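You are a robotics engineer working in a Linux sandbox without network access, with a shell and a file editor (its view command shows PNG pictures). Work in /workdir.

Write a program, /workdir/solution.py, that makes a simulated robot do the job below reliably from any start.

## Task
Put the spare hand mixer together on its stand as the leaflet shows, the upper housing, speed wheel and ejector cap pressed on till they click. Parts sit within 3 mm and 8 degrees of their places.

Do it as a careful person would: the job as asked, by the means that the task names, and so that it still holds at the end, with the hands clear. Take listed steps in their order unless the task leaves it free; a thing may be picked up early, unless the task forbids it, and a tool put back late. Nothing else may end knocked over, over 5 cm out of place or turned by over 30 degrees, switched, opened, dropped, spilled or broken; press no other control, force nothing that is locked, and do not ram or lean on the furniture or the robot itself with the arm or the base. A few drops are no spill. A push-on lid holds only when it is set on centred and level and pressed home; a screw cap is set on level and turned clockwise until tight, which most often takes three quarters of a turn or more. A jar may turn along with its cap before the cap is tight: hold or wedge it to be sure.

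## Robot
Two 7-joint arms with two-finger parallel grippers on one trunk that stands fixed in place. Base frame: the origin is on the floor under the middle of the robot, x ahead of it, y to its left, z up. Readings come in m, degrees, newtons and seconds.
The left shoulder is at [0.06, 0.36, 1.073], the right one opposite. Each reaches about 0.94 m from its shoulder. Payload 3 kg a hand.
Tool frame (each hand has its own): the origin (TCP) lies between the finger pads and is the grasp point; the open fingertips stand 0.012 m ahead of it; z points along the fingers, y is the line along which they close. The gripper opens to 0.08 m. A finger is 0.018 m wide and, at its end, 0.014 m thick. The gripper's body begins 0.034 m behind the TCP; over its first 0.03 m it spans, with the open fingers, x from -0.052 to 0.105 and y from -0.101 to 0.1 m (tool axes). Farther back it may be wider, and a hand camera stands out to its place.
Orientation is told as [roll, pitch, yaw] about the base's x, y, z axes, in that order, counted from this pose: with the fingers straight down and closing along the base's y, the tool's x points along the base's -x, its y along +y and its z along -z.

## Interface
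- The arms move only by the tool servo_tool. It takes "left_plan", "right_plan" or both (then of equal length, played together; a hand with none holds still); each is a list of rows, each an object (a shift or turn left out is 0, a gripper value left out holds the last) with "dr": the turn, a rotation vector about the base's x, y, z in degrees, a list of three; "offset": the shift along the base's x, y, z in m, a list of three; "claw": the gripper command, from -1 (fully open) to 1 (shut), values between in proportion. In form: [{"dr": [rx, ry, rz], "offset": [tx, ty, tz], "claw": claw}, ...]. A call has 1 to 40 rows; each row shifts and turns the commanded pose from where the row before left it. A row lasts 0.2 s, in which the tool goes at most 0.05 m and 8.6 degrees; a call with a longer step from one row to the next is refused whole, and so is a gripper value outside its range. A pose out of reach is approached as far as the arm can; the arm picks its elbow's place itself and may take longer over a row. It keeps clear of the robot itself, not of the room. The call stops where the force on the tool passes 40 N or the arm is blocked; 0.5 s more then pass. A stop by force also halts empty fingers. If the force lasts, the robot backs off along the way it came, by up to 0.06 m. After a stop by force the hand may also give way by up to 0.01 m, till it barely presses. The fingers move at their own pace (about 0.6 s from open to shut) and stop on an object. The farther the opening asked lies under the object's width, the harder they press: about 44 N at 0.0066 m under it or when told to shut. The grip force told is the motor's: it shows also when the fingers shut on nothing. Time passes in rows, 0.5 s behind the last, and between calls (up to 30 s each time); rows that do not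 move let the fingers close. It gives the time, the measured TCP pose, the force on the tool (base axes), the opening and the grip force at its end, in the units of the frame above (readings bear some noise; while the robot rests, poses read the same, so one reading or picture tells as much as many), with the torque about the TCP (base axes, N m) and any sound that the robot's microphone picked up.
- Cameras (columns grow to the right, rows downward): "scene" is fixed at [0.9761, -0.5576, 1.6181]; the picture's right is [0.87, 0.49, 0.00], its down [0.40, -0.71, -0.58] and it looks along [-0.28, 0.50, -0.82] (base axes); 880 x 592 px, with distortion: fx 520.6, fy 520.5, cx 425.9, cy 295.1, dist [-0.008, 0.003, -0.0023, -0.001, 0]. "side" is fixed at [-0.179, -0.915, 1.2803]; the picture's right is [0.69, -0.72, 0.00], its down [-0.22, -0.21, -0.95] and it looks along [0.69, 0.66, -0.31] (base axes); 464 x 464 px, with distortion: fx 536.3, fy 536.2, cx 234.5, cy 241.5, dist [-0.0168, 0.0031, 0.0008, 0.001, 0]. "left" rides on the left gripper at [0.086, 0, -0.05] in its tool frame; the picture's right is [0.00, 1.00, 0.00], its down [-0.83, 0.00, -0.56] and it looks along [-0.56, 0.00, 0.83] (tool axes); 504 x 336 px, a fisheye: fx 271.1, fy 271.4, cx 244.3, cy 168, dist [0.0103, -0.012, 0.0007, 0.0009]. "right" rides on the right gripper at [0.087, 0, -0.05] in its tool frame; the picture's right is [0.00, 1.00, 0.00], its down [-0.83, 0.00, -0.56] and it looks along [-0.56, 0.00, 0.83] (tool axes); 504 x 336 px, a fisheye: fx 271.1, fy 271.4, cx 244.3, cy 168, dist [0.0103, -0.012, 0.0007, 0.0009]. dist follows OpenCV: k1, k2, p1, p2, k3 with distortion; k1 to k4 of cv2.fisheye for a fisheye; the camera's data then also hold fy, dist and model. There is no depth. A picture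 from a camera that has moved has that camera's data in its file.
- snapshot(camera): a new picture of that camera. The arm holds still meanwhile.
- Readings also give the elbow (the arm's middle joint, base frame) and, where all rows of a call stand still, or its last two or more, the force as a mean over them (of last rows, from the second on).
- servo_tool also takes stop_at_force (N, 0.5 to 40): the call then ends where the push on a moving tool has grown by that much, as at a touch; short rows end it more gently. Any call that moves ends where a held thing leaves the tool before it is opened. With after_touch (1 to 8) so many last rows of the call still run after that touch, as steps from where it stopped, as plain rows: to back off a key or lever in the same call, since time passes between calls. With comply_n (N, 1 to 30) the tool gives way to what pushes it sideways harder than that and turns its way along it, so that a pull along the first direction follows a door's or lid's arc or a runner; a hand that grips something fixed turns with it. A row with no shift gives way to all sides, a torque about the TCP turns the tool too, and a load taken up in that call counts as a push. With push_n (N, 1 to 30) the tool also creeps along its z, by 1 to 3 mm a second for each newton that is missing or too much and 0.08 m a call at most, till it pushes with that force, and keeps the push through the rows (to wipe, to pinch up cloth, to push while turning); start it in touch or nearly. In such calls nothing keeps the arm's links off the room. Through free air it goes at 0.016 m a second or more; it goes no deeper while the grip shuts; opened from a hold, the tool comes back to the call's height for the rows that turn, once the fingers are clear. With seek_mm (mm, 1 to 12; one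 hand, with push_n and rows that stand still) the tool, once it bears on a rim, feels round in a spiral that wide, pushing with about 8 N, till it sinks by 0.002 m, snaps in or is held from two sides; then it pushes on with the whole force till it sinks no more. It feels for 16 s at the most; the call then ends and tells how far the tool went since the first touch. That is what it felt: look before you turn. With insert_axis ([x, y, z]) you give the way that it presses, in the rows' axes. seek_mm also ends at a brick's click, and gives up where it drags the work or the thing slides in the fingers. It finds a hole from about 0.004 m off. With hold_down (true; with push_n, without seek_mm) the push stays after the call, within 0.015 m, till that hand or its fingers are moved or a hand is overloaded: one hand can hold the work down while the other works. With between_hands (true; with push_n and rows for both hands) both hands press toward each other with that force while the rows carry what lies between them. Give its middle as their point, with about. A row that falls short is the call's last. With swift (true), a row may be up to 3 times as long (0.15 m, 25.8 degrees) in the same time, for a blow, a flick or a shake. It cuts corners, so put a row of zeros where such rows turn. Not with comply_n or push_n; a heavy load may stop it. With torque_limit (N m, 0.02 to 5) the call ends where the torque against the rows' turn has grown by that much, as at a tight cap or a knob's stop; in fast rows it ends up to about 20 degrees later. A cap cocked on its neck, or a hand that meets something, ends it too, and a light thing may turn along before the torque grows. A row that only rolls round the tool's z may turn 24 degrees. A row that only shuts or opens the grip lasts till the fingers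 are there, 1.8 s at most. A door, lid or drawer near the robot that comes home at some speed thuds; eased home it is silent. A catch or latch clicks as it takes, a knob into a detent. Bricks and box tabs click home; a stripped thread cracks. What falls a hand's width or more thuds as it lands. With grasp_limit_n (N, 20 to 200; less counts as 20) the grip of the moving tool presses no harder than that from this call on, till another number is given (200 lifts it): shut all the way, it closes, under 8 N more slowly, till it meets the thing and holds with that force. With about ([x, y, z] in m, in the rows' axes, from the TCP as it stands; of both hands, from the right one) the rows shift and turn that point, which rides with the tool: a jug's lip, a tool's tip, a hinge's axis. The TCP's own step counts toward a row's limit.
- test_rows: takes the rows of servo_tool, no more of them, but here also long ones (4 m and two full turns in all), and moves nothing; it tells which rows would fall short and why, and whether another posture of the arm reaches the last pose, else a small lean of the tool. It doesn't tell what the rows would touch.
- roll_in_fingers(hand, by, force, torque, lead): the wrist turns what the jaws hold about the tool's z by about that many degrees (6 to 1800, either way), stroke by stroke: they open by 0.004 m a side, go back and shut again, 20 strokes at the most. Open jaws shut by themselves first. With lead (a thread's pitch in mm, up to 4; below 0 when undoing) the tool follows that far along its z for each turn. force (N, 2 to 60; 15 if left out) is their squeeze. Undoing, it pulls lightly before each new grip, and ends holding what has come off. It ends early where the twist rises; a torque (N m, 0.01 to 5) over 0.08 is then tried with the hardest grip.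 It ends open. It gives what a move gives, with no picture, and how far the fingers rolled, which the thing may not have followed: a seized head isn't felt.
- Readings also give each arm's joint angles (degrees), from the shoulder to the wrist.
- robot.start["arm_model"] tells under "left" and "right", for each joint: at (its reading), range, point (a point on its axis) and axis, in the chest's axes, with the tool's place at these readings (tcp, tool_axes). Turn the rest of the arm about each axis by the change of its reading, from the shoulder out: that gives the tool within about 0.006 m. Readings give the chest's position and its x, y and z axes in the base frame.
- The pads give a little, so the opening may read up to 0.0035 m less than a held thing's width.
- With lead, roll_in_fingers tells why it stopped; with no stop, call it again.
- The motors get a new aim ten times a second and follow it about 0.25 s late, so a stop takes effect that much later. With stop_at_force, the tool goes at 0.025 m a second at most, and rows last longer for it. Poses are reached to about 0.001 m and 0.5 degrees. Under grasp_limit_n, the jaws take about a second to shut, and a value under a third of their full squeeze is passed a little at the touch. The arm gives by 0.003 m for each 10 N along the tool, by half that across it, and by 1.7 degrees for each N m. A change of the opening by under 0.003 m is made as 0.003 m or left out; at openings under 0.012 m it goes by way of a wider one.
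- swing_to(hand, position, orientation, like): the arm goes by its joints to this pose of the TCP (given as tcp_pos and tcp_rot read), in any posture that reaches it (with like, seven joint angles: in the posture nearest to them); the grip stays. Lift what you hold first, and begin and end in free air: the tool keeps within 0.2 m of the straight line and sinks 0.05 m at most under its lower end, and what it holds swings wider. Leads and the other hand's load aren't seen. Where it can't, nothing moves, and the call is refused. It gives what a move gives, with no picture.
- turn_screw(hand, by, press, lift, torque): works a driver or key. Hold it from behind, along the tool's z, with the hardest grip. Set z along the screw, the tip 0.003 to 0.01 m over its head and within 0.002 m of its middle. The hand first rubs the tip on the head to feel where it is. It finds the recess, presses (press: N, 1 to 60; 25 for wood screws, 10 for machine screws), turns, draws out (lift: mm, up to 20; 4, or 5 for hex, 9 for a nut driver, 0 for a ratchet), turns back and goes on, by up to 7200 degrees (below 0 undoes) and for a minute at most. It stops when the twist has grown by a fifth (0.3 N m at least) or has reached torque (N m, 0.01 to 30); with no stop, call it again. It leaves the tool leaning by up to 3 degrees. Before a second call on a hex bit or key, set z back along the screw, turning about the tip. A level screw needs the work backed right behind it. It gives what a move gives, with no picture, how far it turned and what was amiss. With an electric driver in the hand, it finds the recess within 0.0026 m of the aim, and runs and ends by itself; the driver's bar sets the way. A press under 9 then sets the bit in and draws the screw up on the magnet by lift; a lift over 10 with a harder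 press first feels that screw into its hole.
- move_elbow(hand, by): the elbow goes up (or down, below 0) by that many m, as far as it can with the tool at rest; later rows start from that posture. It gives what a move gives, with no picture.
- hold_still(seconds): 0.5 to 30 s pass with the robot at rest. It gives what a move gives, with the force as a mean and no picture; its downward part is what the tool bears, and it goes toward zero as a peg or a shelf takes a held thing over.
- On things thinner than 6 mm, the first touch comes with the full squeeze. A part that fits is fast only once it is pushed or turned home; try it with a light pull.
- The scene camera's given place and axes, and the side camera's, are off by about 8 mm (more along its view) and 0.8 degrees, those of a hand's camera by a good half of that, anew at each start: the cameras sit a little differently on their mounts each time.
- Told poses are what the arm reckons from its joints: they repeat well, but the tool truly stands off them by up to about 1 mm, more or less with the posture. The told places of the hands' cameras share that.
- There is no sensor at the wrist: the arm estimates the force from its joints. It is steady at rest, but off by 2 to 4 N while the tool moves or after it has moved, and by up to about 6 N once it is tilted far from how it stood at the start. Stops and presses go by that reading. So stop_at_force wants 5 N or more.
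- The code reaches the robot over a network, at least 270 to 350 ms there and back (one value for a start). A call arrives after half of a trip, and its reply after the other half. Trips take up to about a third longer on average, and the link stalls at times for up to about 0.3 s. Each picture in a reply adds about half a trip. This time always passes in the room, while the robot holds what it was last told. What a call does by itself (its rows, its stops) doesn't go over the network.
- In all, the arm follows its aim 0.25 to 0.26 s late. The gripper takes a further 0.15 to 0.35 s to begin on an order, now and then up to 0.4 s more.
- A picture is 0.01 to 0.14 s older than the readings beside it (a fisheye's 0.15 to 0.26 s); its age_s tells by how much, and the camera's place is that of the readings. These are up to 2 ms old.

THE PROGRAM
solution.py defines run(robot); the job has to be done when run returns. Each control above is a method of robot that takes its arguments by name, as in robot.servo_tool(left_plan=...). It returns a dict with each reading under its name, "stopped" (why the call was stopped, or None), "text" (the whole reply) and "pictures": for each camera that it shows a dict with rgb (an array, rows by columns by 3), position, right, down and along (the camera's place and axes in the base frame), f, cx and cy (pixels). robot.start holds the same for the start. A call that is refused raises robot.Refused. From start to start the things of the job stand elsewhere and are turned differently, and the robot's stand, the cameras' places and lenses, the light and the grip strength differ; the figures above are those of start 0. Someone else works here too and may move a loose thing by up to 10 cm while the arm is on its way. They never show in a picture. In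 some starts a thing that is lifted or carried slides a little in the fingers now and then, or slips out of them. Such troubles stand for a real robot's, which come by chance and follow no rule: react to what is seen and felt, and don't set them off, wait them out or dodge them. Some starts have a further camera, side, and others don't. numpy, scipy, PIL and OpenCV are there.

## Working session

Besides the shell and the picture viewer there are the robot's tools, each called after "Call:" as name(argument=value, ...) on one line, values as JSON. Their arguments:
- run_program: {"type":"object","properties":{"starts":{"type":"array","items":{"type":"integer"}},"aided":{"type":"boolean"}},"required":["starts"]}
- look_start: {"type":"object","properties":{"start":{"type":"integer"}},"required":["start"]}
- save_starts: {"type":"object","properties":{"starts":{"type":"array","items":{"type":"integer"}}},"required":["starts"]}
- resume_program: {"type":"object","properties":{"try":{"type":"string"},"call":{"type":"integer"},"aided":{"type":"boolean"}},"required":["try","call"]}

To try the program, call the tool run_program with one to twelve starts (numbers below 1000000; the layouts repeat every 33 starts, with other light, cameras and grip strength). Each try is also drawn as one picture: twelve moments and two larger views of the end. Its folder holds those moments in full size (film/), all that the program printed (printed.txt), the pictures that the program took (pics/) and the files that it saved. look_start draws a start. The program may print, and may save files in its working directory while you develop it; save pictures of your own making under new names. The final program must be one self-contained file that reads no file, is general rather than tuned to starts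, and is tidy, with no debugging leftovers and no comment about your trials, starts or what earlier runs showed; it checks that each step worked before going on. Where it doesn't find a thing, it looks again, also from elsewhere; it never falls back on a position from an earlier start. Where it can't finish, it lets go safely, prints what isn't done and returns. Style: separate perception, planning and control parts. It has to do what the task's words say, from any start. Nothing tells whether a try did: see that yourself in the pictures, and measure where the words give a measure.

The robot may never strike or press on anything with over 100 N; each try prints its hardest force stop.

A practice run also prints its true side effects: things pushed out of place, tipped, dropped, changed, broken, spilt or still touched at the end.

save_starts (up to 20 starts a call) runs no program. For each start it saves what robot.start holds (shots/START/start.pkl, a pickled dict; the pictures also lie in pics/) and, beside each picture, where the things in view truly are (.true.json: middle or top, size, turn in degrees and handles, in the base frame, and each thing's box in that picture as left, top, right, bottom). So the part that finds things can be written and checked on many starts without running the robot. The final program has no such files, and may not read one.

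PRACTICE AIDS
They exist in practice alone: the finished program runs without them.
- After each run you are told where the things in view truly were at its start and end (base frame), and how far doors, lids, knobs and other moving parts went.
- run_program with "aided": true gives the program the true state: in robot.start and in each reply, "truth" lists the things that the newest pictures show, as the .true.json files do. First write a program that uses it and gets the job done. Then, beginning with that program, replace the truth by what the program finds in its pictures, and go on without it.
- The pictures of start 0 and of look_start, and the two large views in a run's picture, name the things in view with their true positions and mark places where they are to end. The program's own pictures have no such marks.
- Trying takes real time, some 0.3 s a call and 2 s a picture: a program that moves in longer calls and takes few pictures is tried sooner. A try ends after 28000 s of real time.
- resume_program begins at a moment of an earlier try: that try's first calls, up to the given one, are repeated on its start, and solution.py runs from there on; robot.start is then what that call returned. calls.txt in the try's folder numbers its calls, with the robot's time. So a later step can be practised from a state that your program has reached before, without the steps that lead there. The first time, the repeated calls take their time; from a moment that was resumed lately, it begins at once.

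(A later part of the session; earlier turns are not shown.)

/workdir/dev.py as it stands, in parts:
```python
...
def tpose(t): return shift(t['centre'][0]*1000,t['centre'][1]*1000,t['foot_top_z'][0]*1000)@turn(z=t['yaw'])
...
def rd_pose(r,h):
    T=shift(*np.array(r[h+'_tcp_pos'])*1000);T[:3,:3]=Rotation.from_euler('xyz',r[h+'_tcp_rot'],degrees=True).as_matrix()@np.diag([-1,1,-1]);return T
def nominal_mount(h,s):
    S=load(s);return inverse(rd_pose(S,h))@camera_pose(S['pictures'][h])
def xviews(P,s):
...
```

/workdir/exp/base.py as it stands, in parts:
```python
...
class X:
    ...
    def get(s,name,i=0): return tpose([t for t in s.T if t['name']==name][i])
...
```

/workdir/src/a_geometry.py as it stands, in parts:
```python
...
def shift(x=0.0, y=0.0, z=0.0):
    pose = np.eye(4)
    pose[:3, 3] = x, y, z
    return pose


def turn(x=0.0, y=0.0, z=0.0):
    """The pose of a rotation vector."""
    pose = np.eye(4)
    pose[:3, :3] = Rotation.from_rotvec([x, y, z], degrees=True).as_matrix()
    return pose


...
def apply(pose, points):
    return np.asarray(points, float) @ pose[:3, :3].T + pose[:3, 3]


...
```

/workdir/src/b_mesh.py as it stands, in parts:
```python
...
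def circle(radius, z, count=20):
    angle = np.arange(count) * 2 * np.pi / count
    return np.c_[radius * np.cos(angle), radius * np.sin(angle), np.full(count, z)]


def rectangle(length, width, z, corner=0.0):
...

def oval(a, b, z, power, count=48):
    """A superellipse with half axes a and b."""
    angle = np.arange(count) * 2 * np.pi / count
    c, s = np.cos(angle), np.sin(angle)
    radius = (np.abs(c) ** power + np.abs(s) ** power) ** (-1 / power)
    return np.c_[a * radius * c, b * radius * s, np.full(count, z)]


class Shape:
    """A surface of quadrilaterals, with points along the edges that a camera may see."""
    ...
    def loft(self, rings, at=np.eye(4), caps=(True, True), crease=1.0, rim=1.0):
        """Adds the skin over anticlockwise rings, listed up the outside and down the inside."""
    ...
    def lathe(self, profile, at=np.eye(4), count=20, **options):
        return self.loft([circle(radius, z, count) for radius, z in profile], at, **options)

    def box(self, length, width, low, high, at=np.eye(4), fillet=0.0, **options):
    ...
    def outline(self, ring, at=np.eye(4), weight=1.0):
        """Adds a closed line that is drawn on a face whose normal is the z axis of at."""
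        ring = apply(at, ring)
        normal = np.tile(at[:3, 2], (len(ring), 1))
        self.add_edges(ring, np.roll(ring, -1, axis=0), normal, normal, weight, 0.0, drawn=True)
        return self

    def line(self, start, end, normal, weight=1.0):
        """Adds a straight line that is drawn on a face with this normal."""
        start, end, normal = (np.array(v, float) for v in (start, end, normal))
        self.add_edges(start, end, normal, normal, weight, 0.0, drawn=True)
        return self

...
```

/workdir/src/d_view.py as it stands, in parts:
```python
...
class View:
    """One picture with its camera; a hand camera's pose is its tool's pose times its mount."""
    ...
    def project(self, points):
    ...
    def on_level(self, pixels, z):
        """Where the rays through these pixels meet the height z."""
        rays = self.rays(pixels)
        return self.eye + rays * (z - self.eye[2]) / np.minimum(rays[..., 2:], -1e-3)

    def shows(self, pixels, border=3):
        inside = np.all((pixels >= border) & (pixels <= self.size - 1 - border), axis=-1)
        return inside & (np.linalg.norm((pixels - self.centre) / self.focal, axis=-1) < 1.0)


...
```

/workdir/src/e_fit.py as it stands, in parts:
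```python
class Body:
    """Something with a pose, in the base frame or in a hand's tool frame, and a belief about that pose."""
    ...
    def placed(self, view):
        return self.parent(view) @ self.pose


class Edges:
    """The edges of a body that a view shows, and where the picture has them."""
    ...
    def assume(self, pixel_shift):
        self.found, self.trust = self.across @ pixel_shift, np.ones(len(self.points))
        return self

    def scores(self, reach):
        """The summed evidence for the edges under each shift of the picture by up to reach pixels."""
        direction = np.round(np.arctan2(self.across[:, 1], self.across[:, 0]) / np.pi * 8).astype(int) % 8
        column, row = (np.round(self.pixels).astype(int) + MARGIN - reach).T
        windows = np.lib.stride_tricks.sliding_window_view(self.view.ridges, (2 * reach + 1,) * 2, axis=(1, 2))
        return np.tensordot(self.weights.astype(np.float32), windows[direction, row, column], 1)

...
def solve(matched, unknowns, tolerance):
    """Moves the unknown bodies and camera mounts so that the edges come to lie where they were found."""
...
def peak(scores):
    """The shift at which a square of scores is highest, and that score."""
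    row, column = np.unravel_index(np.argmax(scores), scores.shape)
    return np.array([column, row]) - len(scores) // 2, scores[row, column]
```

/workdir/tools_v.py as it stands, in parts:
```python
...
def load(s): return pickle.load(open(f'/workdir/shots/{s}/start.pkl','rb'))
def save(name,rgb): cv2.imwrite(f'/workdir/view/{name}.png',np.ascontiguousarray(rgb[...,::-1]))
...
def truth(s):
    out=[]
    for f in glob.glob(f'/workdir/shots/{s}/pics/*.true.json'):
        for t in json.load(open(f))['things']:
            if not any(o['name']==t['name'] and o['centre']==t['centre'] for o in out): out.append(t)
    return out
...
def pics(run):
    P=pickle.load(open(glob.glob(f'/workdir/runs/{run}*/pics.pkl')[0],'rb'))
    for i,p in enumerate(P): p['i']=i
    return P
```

View /workdir/view/a.png

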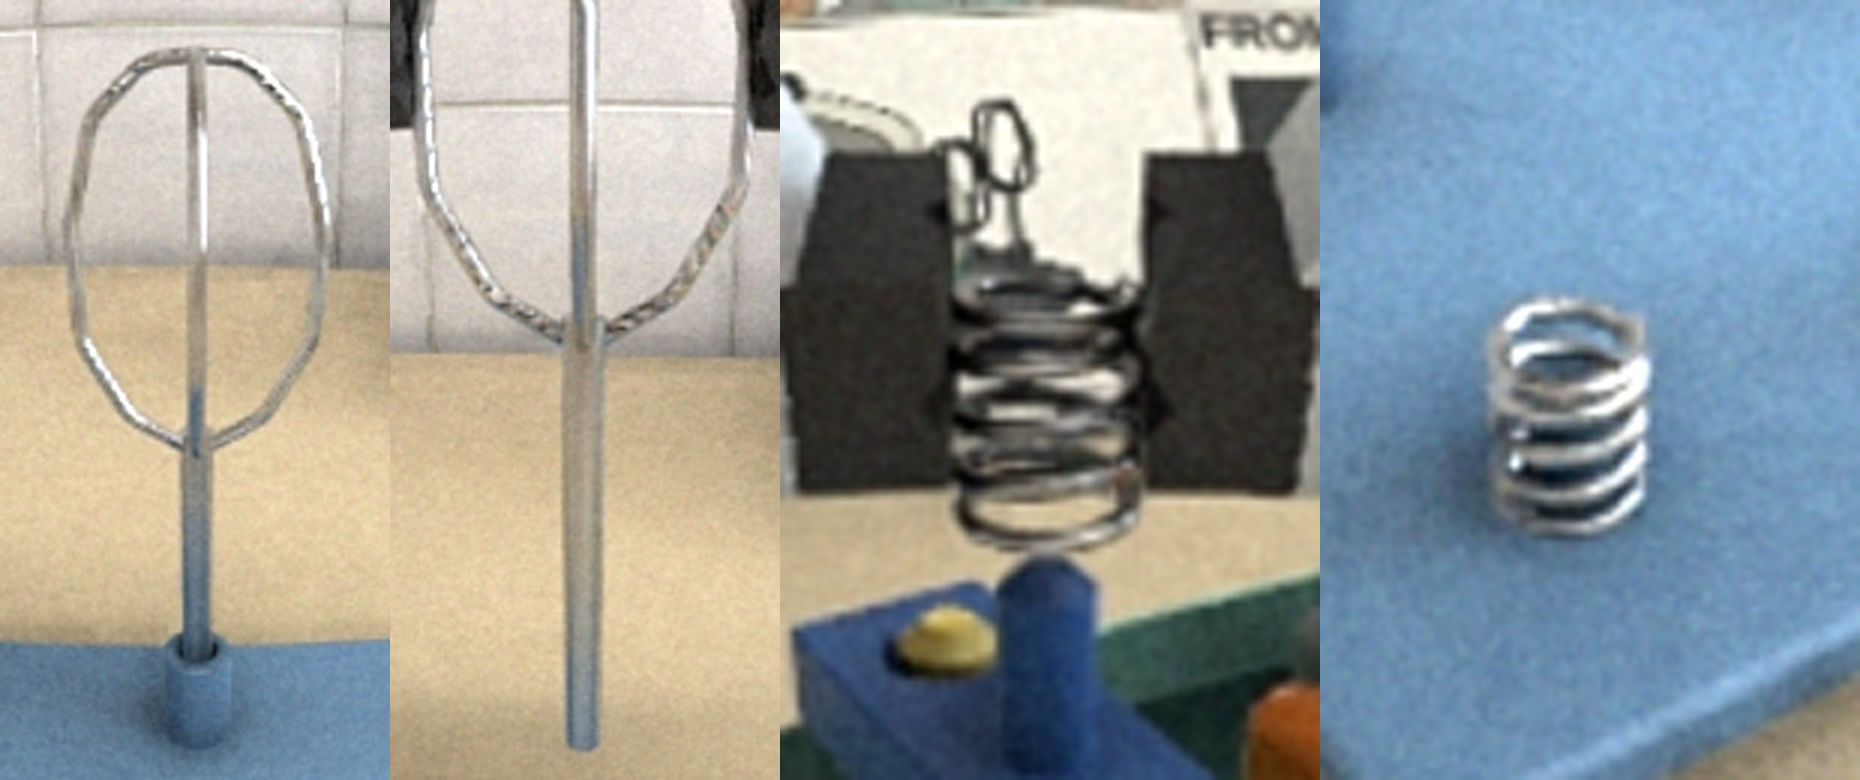

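```bash
cd /workdir; cat > src/c_shapes.py <<'EOF'


# Each shape stands on its origin. The mixer's front, where the beaters go in, is toward -x.

def stand_shape():
    shape = Shape(2.5).box(256, 112, 1, 20, fillet=2.5, crease=0)
    shape.loft([oval(95, 44, 20), oval(97, 46, 28), oval(95, 44, 28), oval(93, 42, 20)],
               shift(-16), caps=(False, False))
    for y in (-28, 28):
        at = shift(102, y)
        shape.lathe([(9, 20), (9, 45.6), (5.4, 45.6), (3.5, 43.6), (3.5, 20)], at, caps=(False, False))
        shape.outline(circle(3.5, 43.6), at).outline(circle(9, 20), at)
    return shape


def board_shape():
    shape = Shape(2.5).box(220, 130, 0, 7.5, fillet=1, crease=0)
    for x in (-70, 10):
        shape.lathe([(7, 7.5), (7, 33.3)], shift(x, 35.5)).outline(circle(7, 7.5), shift(x, 35.5))
    for x in (-25, 35):
        shape.lathe([(7, 7.5), (7, 18)], shift(x, -40), crease=0, rim=0)
    return shape


def lower_housing_shape():
    wall = [(89.5, 38.5, 0), (92.3, 41.2, 3), (92.3, 41.2, 27.6), (88.6, 37.7, 27.9), (88.6, 37.7, 31.5),
            (87.9, 36.5, 33.8), (86, 34.9, 33.8), (86, 34.9, 26), (89, 38, 24), (89, 38, 4)]
    shape = Shape(2.0).loft([oval(*level) for level in wall], caps=(True, False))
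    for y in (-17.5, 17.5):
        shape.lathe([(7.9, 4), (7.9, 16.8), (4.3, 16.8), (4.3, 4)], shift(-50, y), caps=(False, False))
    for x, y, length, width, top in ((0, 0, 33.4, 51.4, 14.7), (74, 0, 19.2, 33.4, 15.6),
                                     (33.5, -19.5, 19.4, 21.4, 14.7), (33.5, 19.5, 19.4, 21.4, 14.7)):
        flaps = [(4, 4), (0, top), (3.4, top), (6.4, 4)]
        shape.loft([rectangle(length - less, width - less, z) for less, z in flaps], shift(x, y),
                   caps=(False, False), crease=0.5, rim=0.5)
    return shape


def upper_housing_shape():
    dome = [(0, 0, 0), (0.3, 0.4, 20), (2.6, 3.2, 34), (10.3, 9.5, 44), (22, 17, 48.5)]
    shape = Shape(2.0).loft([oval(92.2 - a, 41.2 - b, z, 4.15) for a, b, z in dome])

    def side(inset, y):
        bend = [[52 + (19 - inset) * np.cos(a), 74.4 + (19 - inset) * np.sin(a), y]
                for a in np.radians([0, 22, 45, 68, 90])]
        front, top, under = inset - 70, 93.4 - inset, 71 + inset
        return np.array([[71 - inset, under, y], *bend, [front + 3.6, top, y], [front, top - 3.6, y],
                         [front, under + 1, y], [front + 1, under, y]])

    shape.loft([side(3.6, -12.9), side(0, -9.3), side(0, 9.3), side(3.6, 12.9)], turn(x=90), crease=0)
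    for start, end in ((-70, -43.5), (49, 71)):
        shape.loft([rectangle(end - start, 25.8, z, 6) for z in (45.5, 74)], shift((start + end) / 2), crease=0)
    for x, radius, top in ((-56, 3.9, 102.7), (-20, 2.85, 101.8)):
        shape.lathe([(radius, 93.4), (radius, top - 1), (radius - 1, top)], shift(x), crease=3, rim=3)
        shape.outline(circle(radius, 93.4), shift(x), weight=3)
    return shape


def motor_shape():
    shape, axis = Shape(1.5).box(26, 44, 0, 36, fillet=2.5, crease=0), shift(z=18) @ turn(y=90)
    for x in (-18.1, 18.1):
        shape.box(9.7, 32.2, 13.3, 32.7, shift(x), fillet=3.8, crease=0)
    for radius, start, end in ((2.4, -66.3, -23), (6.8, 25, 39.7), (2.2, 39.7, 58), (16.2, 58, 59.6)):
        shape.lathe([(radius, start), (radius, end)], axis)
    for angle in range(0, 180, 30):
        shape.box(32.4, 1, 48, 58, axis @ turn(z=angle), crease=0, rim=0)
    return shape


def wheel_shape():
    return Shape(1.0).lathe([(4, 0), (4, 12), (14.4, 12), (14.4, 19.6), (6.5, 19.6), (6.5, 31), (4, 31),
                             (4, 41.8), (2.2, 43.6)], count=24)


def brush_shape():
    shape = Shape(1.0).box(12, 14, 0, 36, fillet=1, crease=0)
    for side in (-90, 90):
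        shape.outline(rectangle(6.2, 8.4, 7), shift(z=17.7) @ turn(x=side))
    return shape


def switch_shape():
    return Shape(1.0).box(12, 26, 0, 33.6, crease=0.3).box(6, 7.8, 33.6, 38.8).outline(rectangle(6, 7.8, 33.6))


def yoke_shape():
    shape = Shape(1.0).box(18, 56, 0, 8.3).lathe([(3.45, 8), (3.45, 22.2), (1.7, 24)])
    return shape.outline(circle(4.8, 8.3), shift(y=-17.5)).outline(circle(4.8, 8.3), shift(y=17.5))


def spring_shape():
    return Shape(0.7).lathe([(6.3, 0), (6.5, 0.8), (6.5, 15), (6.3, 15.8)], crease=0)


def cap_shape():
    return Shape(0.8).lathe([(8.9, 0), (8.9, 14.3), (7.8, 15.3), (5.75, 16.5), (2.9, 17.6)], crease=0)


def speed_wheel_shape():
    return Shape(0.8).lathe([(10.6, 0), (10.6, 12), (9, 13.5)], crease=0)


def beater_shape():
    shape = Shape(1.5).lathe([(3, 0), (3, 74)], count=12, crease=2, rim=2)
    loop = np.array([[21.3 * np.sin(a), 0, 106 - 34.3 * np.cos(a)] for a in np.radians(np.arange(0, 361, 30))])
    for quarter in (turn(), turn(z=90)):
        for start, end in zip(loop, loop[1:]):
            run = end - start
            at = quarter @ shift(*start) @ turn(y=np.degrees(np.arctan2(run[0], run[2])))
            shape.lathe([(1.5, 0), (1.5, np.linalg.norm(run))], at, count=6, caps=(False, False), crease=0, rim=0.5)
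    return shape


def finger_shape():
    """A finger in the tool frame, with its pad's face at y = 0; only the pad's outline is looked for."""
    shape = Shape(0.7).loft([rectangle(16, 14, z) for z in (-5.4, 9.45)], shift(y=7), crease=0, rim=0)
    shape.loft([rectangle(21, 14, -34) + [0, 20, 0], rectangle(18, 7, -5.7) + [0, 11.5, 0]], crease=0, rim=0)
    for x in (-8.6, 8.6):
        face = [np.sign(x), 0, 0]
        shape.line([x, 1.2, 9.75], [x, 8.5, 9.75], face).line([x, 9.35, -4.7], [x, 9.3, 8.75], face)
        shape.line([-x, 1, -5.7], [-x, 7.05, -5.7], face).line([0.85 * x, 8.1, -5.7], [-0.85 * x, 8.05, -5.7], face)
    return shape
EOF
sed -i 's/def oval(a, b, z, power, count=48)/def oval(a, b, z, power=4.0, count=48)/' src/b_mesh.py
cat > data.py <<'EOF'
"""calibrated views of earlier runs with truth"""
from dev import *
SH={'mixer stand':stand_shape(),'drying board':board_shape(),'lower mixer housing':lower_housing_shape(),'upper mixer housing':upper_housing_shape(),'mixer motor':motor_shape(),'worm wheel':wheel_shape(),'brush holder':brush_shape(),'speed switch':switch_shape(),'ejector yoke':yoke_shape(),'ejector spring':spring_shape(),'ejector cap':cap_shape(),'speed wheel':speed_wheel_shape(),'spare beater':beater_shape()}
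FS=finger_shape()
def fingers(v): return [Body(FS,turn(z=a)@shift(0,v.opening/2),v.hand,spread=[1e-3]*6) for a in(0,180)]
def coarse_mount(view,mount):
    nominal=mount.prior;best=None
    for along in range(-15,16,3):
        mount.pose=nominal@shift(z=along)
        sets=[Edges(view,f) for f in view.fixtures];scores=[e.scores(45)/e.weights.sum() for e in sets]
        off,score=peak(sum(ndimage.maximum_filter(s,5) for s in scores))
        if best is None or score>best[0]: best=score,mount.pose,sets,scores,off
    score,mount.pose,sets,scores,off=best
    for e,s in zip(sets,scores):
        near=np.pad(s,3)[off[1]+45:off[1]+52,off[0]+45:off[0]+52];e.assume(off+peak(near)[0])
    solve(sets,[mount],100);fit([(view,f) for f in view.fixtures],[mount])
def start_view(s,h):
    S=load(s);m=Body(None,nominal_mount(h,s),spread=(4,4,4,.4,.4,.4));v=View(S['pictures'][h],h,{h:rd_pose(S,h)},m);v.opening=80;v.fixtures=fingers(v);coarse_mount(v,m);return v
def tb(t):
    p=tpose(t)
    if t['name']=='mixer motor': p=p@shift(3)
    b=Body(SH[t['name']],p);b.name=t['name'];b.tilt=t.get('tilt',0);return b
def run_views(run,s):
    P=pics(run);V,M=xviews(P,s)
    for h in M: M[h].pose=start_view(s,h).mount.pose
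    for v,p in zip(V,P):
        if v.hand: v.fixtures=fingers(v)
        v.truth=[tb(t) for t in p['truth'] or []]
    return [v for v in V if v.hand]
EOF
cat > c1.py <<'EOF'
from data import *
import collections
D=collections.defaultdict(list);TT=[]
def ids(v,B):
    m=np.zeros(v.rgb.shape[:2],np.uint8)
    L=[(np.linalg.norm(apply(b.placed(v),s).mean(0)-v.eye),i+1,b,s) for i,b in enumerate(B+v.fixtures) for s in b.shape.solids]
    for d,i,b,s in sorted(L,key=lambda x:-x[0]): cv2.fillConvexPoly(m,cv2.convexHull(np.round(v.project(apply(b.placed(v),s))*8).astype(np.int32)),i,shift=3)
    return m
def add(v,B,tag):
    m=ids(v,B);lg=np.log(v.smooth+4);t=np.dstack([lg[...,0]-lg[...,1],lg[...,2]-lg[...,1],np.log(v.smooth.mean(2)+4)])
    px=np.dstack(np.meshgrid(np.arange(504),np.arange(336)));w=v.on_level(px,740)
    tab=(w[...,0]>570)&(w[...,0]<930)&(abs(w[...,1])<480)&(cv2.dilate(m,np.ones((15,15)))==0)&v.shows(px)
    if tab.sum()<3000: return
    ref=np.median(t[tab],0);TT.append((tag,ref,np.percentile(t[tab]-ref,[5,95],axis=0).T.ravel()))
    for i,b in enumerate(B):
        k=cv2.erode((m==i+1).astype(np.uint8),np.ones((3,3)))>0
        if k.sum()>25: x=t[k]-ref;D[b.name].append(x[np.random.randint(0,len(x),60)])
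for s in range(33):
    B=[tb(t) for t in truth(s)]
    for h in('left','right'): add(start_view(s,h),B,(s,h))
for r,s in(('006',15),('007',22),('008',0)):
    for v in run_views(r,s)[::2]: add(v,v.truth,(r,v.hand))
for t in TT[::5]: print(*t)
im=np.full((900,1500,3),255,np.uint8);cols=[(90,90,90),(0,160,255),(0,140,0),(200,200,200),(255,120,0),(230,230,0),(150,110,0),(0,0,0),(0,0,255),(255,0,255),(255,0,0),(0,200,200),(150,0,150)]
for j,(n,c) in enumerate(zip(SH,cols)):
    X=np.concatenate(D[n]);print(n,len(D[n]),np.percentile(X,[10,50,90],axis=0).T.ravel())
    for x in X[::2]:
        cv2.circle(im,(int(330+x[0]*280),int(520-x[1]*400)),1,c,-1);cv2.circle(im,(int(1100+x[1]*300),int(250-x[2]*300)),1,c,-1)
    cv2.putText(im,n,(600,620+20*j),0,.5,c,2)
save('a',cv2.resize(im,None,fx=.8,fy=.8,interpolation=cv2.INTER_AREA))
EOF
python3 c1.py
```

```text
Traceback (most recent call last):
  File "/workdir/c1.py", line 22, in <module>
    for v in run_views(r,s)[::2]: add(v,v.truth,(r,v.hand))
             ~~~~~~~~~^^^^^
  File "/workdir/data.py", line 28, in run_views
    v.truth=[tb(t) for t in p['truth'] or []]
             ~~^^^
  File "/workdir/data.py", line 22, in tb
    b=Body(SH[t['name']],p);b.name=t['name'];b.tilt=t.get('tilt',0);return b
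           ~~^^^^^^^^^^^
KeyError: 'enamel mug'
```

View /workdir/view/a.png

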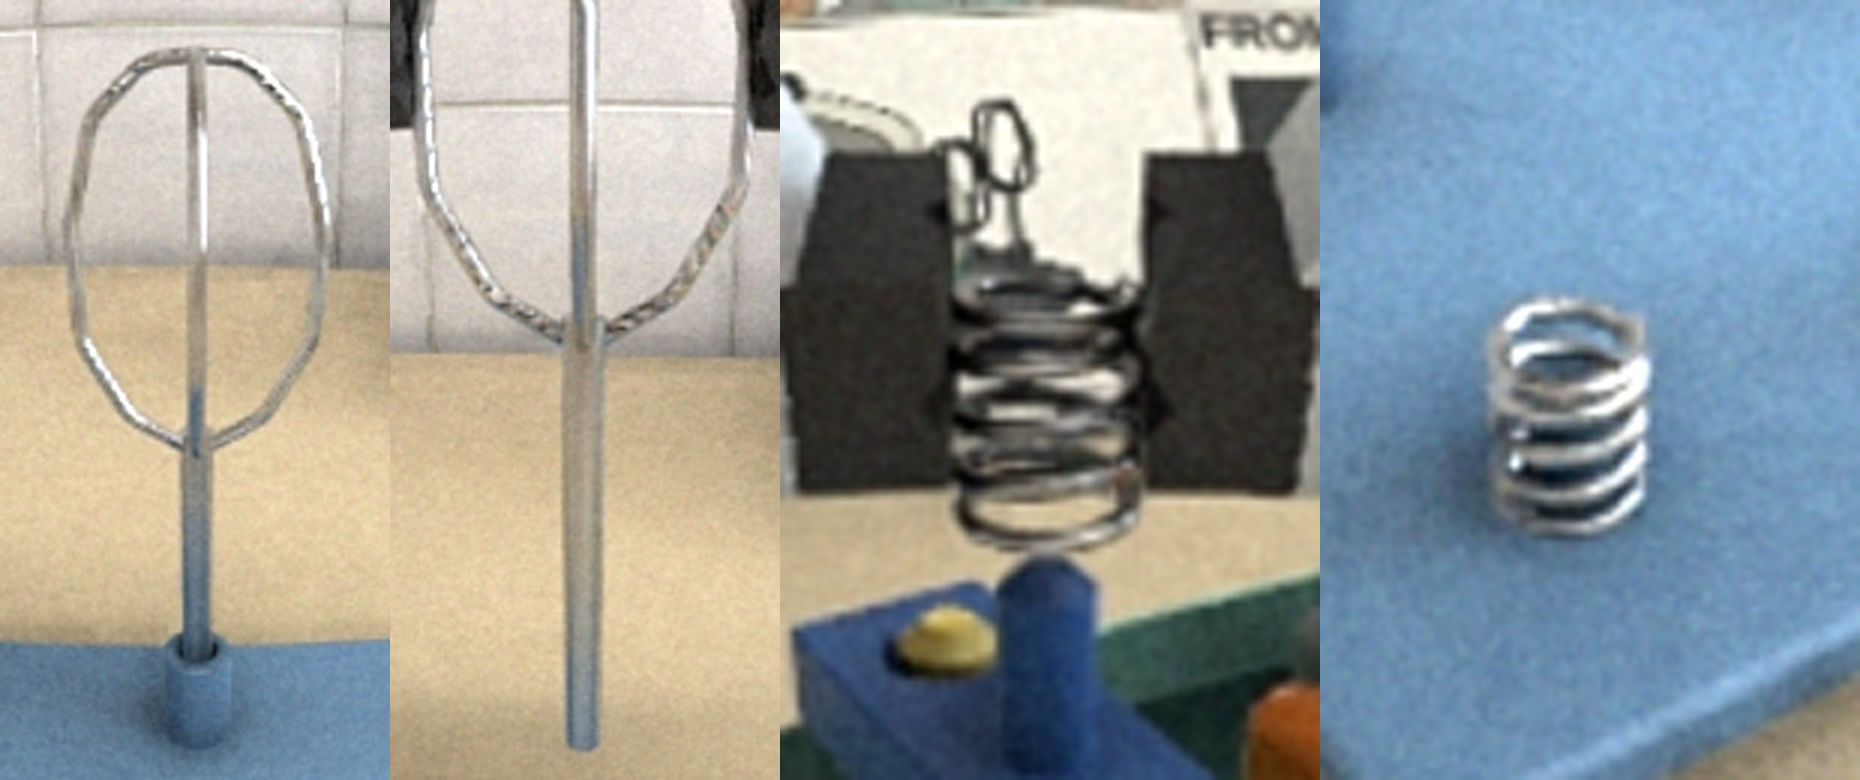

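```bash
cd /workdir; sed -i "s/for t in p\['truth'\] or \[\]\]/for t in p['truth'] or [] if t['name'] in SH]/" data.py; python3 c1.py; python3 -c "
from tools_v import *
seen=set()
for r in('004','005','006','007','011'):
  for p in pics(r):
    for t in p['truth'] or []:
        k=(r,t['name'])
        if any(w in t['name'] for w in('mug','leaf','crock','jar','pot')) and k not in seen: seen.add(k);print(r,t)"
```

```text
(0, 'left') [ 0.1  -0.21  4.79] [-0.02  0.01 -0.02  0.02 -0.09  0.1 ]
(2, 'right') [ 0.01 -0.15  4.88] [-0.01  0.01 -0.01  0.01 -0.15  0.09]
(5, 'left') [ 0.07 -0.22  4.78] [-0.01  0.01 -0.01  0.01 -0.12  0.09]
(7, 'right') [ 0.07 -0.22  4.56] [-0.02  0.02 -0.02  0.02 -0.16  0.19]
(10, 'left') [ 0.1  -0.21  4.78] [-0.01  0.01 -0.01  0.01 -0.12  0.1 ]
(12, 'right') [ 0.13 -0.24  4.76] [-0.02  0.01 -0.01  0.02 -0.16  0.1 ]
(15, 'left') [ 0.1  -0.22  4.83] [-0.02  0.02 -0.02  0.02 -0.17  0.15]
(17, 'right') [ 0.1  -0.17  5.02] [-0.01  0.03 -0.02  0.02 -0.19  0.11]
(20, 'left') [ 0.05 -0.13  4.81] [-0.26  0.01 -0.02  0.33 -0.17  0.05]
(22, 'right') [ 0.04 -0.17  4.9 ] [-0.01  0.01 -0.02  0.02 -0.14  0.09]
(25, 'left') [ 0.06 -0.17  4.94] [-0.01  0.01 -0.01  0.01 -0.08  0.06]
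(27, 'right') [ 0.15 -0.25  4.74] [-0.02  0.01 -0.01  0.02 -0.2   0.11]
(30, 'left') [ 0.07 -0.17  4.79] [-0.01  0.01 -0.01  0.01 -0.11  0.09]
(32, 'right') [ 0.07 -0.19  4.72] [-0.02  0.01 -0.02  0.02 -0.17  0.12]
('006', 'left') [ 0.1  -0.22  4.66] [-0.03  0.02 -0.02  0.03 -0.35  0.22]
('006', 'left') [ 0.1  -0.22  4.55] [-0.03  0.02 -0.03  0.05 -0.45  0.44]
('006', 'right') [ 0.05 -0.16  4.82] [-0.01  0.01 -0.01  0.01 -0.34  0.11]
('006', 'right') [ 0.05 -0.15  4.87] [-0.01  0.01 -0.01  0.01 -0.17  0.17]
('006', 'right') [ 0.04 -0.15  4.98] [-0.01  0.02 -0.02  0.02 -0.55  0.06]
('006', 'right') [ 0.05 -0.15  4.98] [-0.01  0.01 -0.01  0.01 -0.14  0.08]
('007', 'right') [ 0.04 -0.17  4.86] [-0.01  0.01 -0.02  0.02 -0.16  0.14]
('007', 'right') [ 0.04 -0.17  4.68] [-0.02  0.02 -0.02  0.03 -0.2   0.12]
('007', 'left') [ 0.08 -0.19  4.59] [-0.02  0.02 -0.02  0.02 -0.16  0.2 ]
('008', 'right') [ 0.05 -0.2   4.52] [-0.32  0.02 -0.02  0.36 -0.4   0.18]
mixer stand 103 [-0.14 -0.11 -0.06  0.12  0.23  0.25 -1.06 -0.65 -0.42]
drying board 73 [-0.39 -0.36 -0.28  0.34  0.4   0.42 -0.46 -0.21 -0.06]
lower mixer housing 98 [-0.58 -0.47 -0.34  0.05  0.1   0.12 -1.04 -0.59 -0.24]
upper mixer housing 86 [-0.09 -0.07 -0.04  0.07  0.13  0.16 -0.26  0.13  0.4 ]
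mixer motor 92 [-0.09 -0.02  0.56 -0.68  0.08  0.21 -1.12 -0.66 -0.03]
worm wheel 182 [-0.11  0.03  0.06 -0.58 -0.4   0.05 -0.56 -0.21 -0.  ]
brush holder 118 [ 0.1   0.19  0.25 -1.07 -0.7  -0.22 -0.89 -0.61 -0.25]
speed switch 51 [-0.05 -0.    0.32 -0.03  0.04  0.17 -1.55 -1.18 -0.57]
ejector yoke 73 [-0.57 -0.42 -0.17  0.34  0.59  0.67 -1.04 -0.59 -0.33]
ejector spring 49 [-0.28 -0.19 -0.13  0.22  0.29  0.35 -0.67 -0.34 -0.08]
ejector cap 50 [ 0.36  0.8   0.97 -0.04  0.04  0.13 -1.02 -0.6  -0.31]
speed wheel 73 [-0.12 -0.09 -0.02  0.04  0.17  0.23 -1.14 -0.59 -0.36]
spare beater 155 [-0.36 -0.05 -0.01  0.03  0.1   0.4  -0.48 -0.27 -0.07]
004 {'name': 'leaflet', 'centre': [1.051, -0.174, 0.873], 'size': [0.42, 0.193, 0.265], 'yaw': -102.0, 'tilt': 0, 'foot_top_z': [0.74, 1.005]}
005 {'name': 'leaflet', 'centre': [1.056, -0.175, 0.873], 'size': [0.42, 0.193, 0.265], 'yaw': -105.0, 'tilt': 0, 'foot_top_z': [0.74, 1.005]}
006 {'name': 'enamel mug', 'centre': [1.119, 0.395, 0.78], 'size': [0.118, 0.086, 0.08], 'yaw': -78.0, 'tilt': 0, 'foot_top_z': [0.74, 0.82], 'handles': [[1.131, 0.339, 0.791]]}
006 {'name': 'leaflet', 'centre': [1.076, -0.167, 0.873], 'size': [0.42, 0.193, 0.265], 'yaw': -77.0, 'tilt': 0, 'foot_top_z': [0.74, 1.005]}
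006 {'name': 'utensil crock', 'centre': [1.119, -0.595, 0.82], 'size': [0.125, 0.122, 0.16], 'yaw': -20.0, 'tilt': 0, 'foot_top_z': [0.74, 0.9]}
007 {'name': 'enamel mug', 'centre': [1.119, 0.395, 0.78], 'size': [0.118, 0.086, 0.08], 'yaw': -78.0, 'tilt': 0, 'foot_top_z': [0.74, 0.82], 'handles': [[1.131, 0.339, 0.791]]}
011 {'name': 'leaflet', 'centre': [1.051, -0.174, 0.873], 'size': [0.42, 0.193, 0.265], 'yaw': -102.0, 'tilt': 0, 'foot_top_z': [0.74, 1.005]}
011 {'name': 'enamel mug', 'centre': [1.119, 0.395, 0.78], 'size': [0.118, 0.086, 0.08], 'yaw': -78.0, 'tilt': 0, 'foot_top_z': [0.74, 0.82], 'handles': [[1.131, 0.339, 0.791]]}
```

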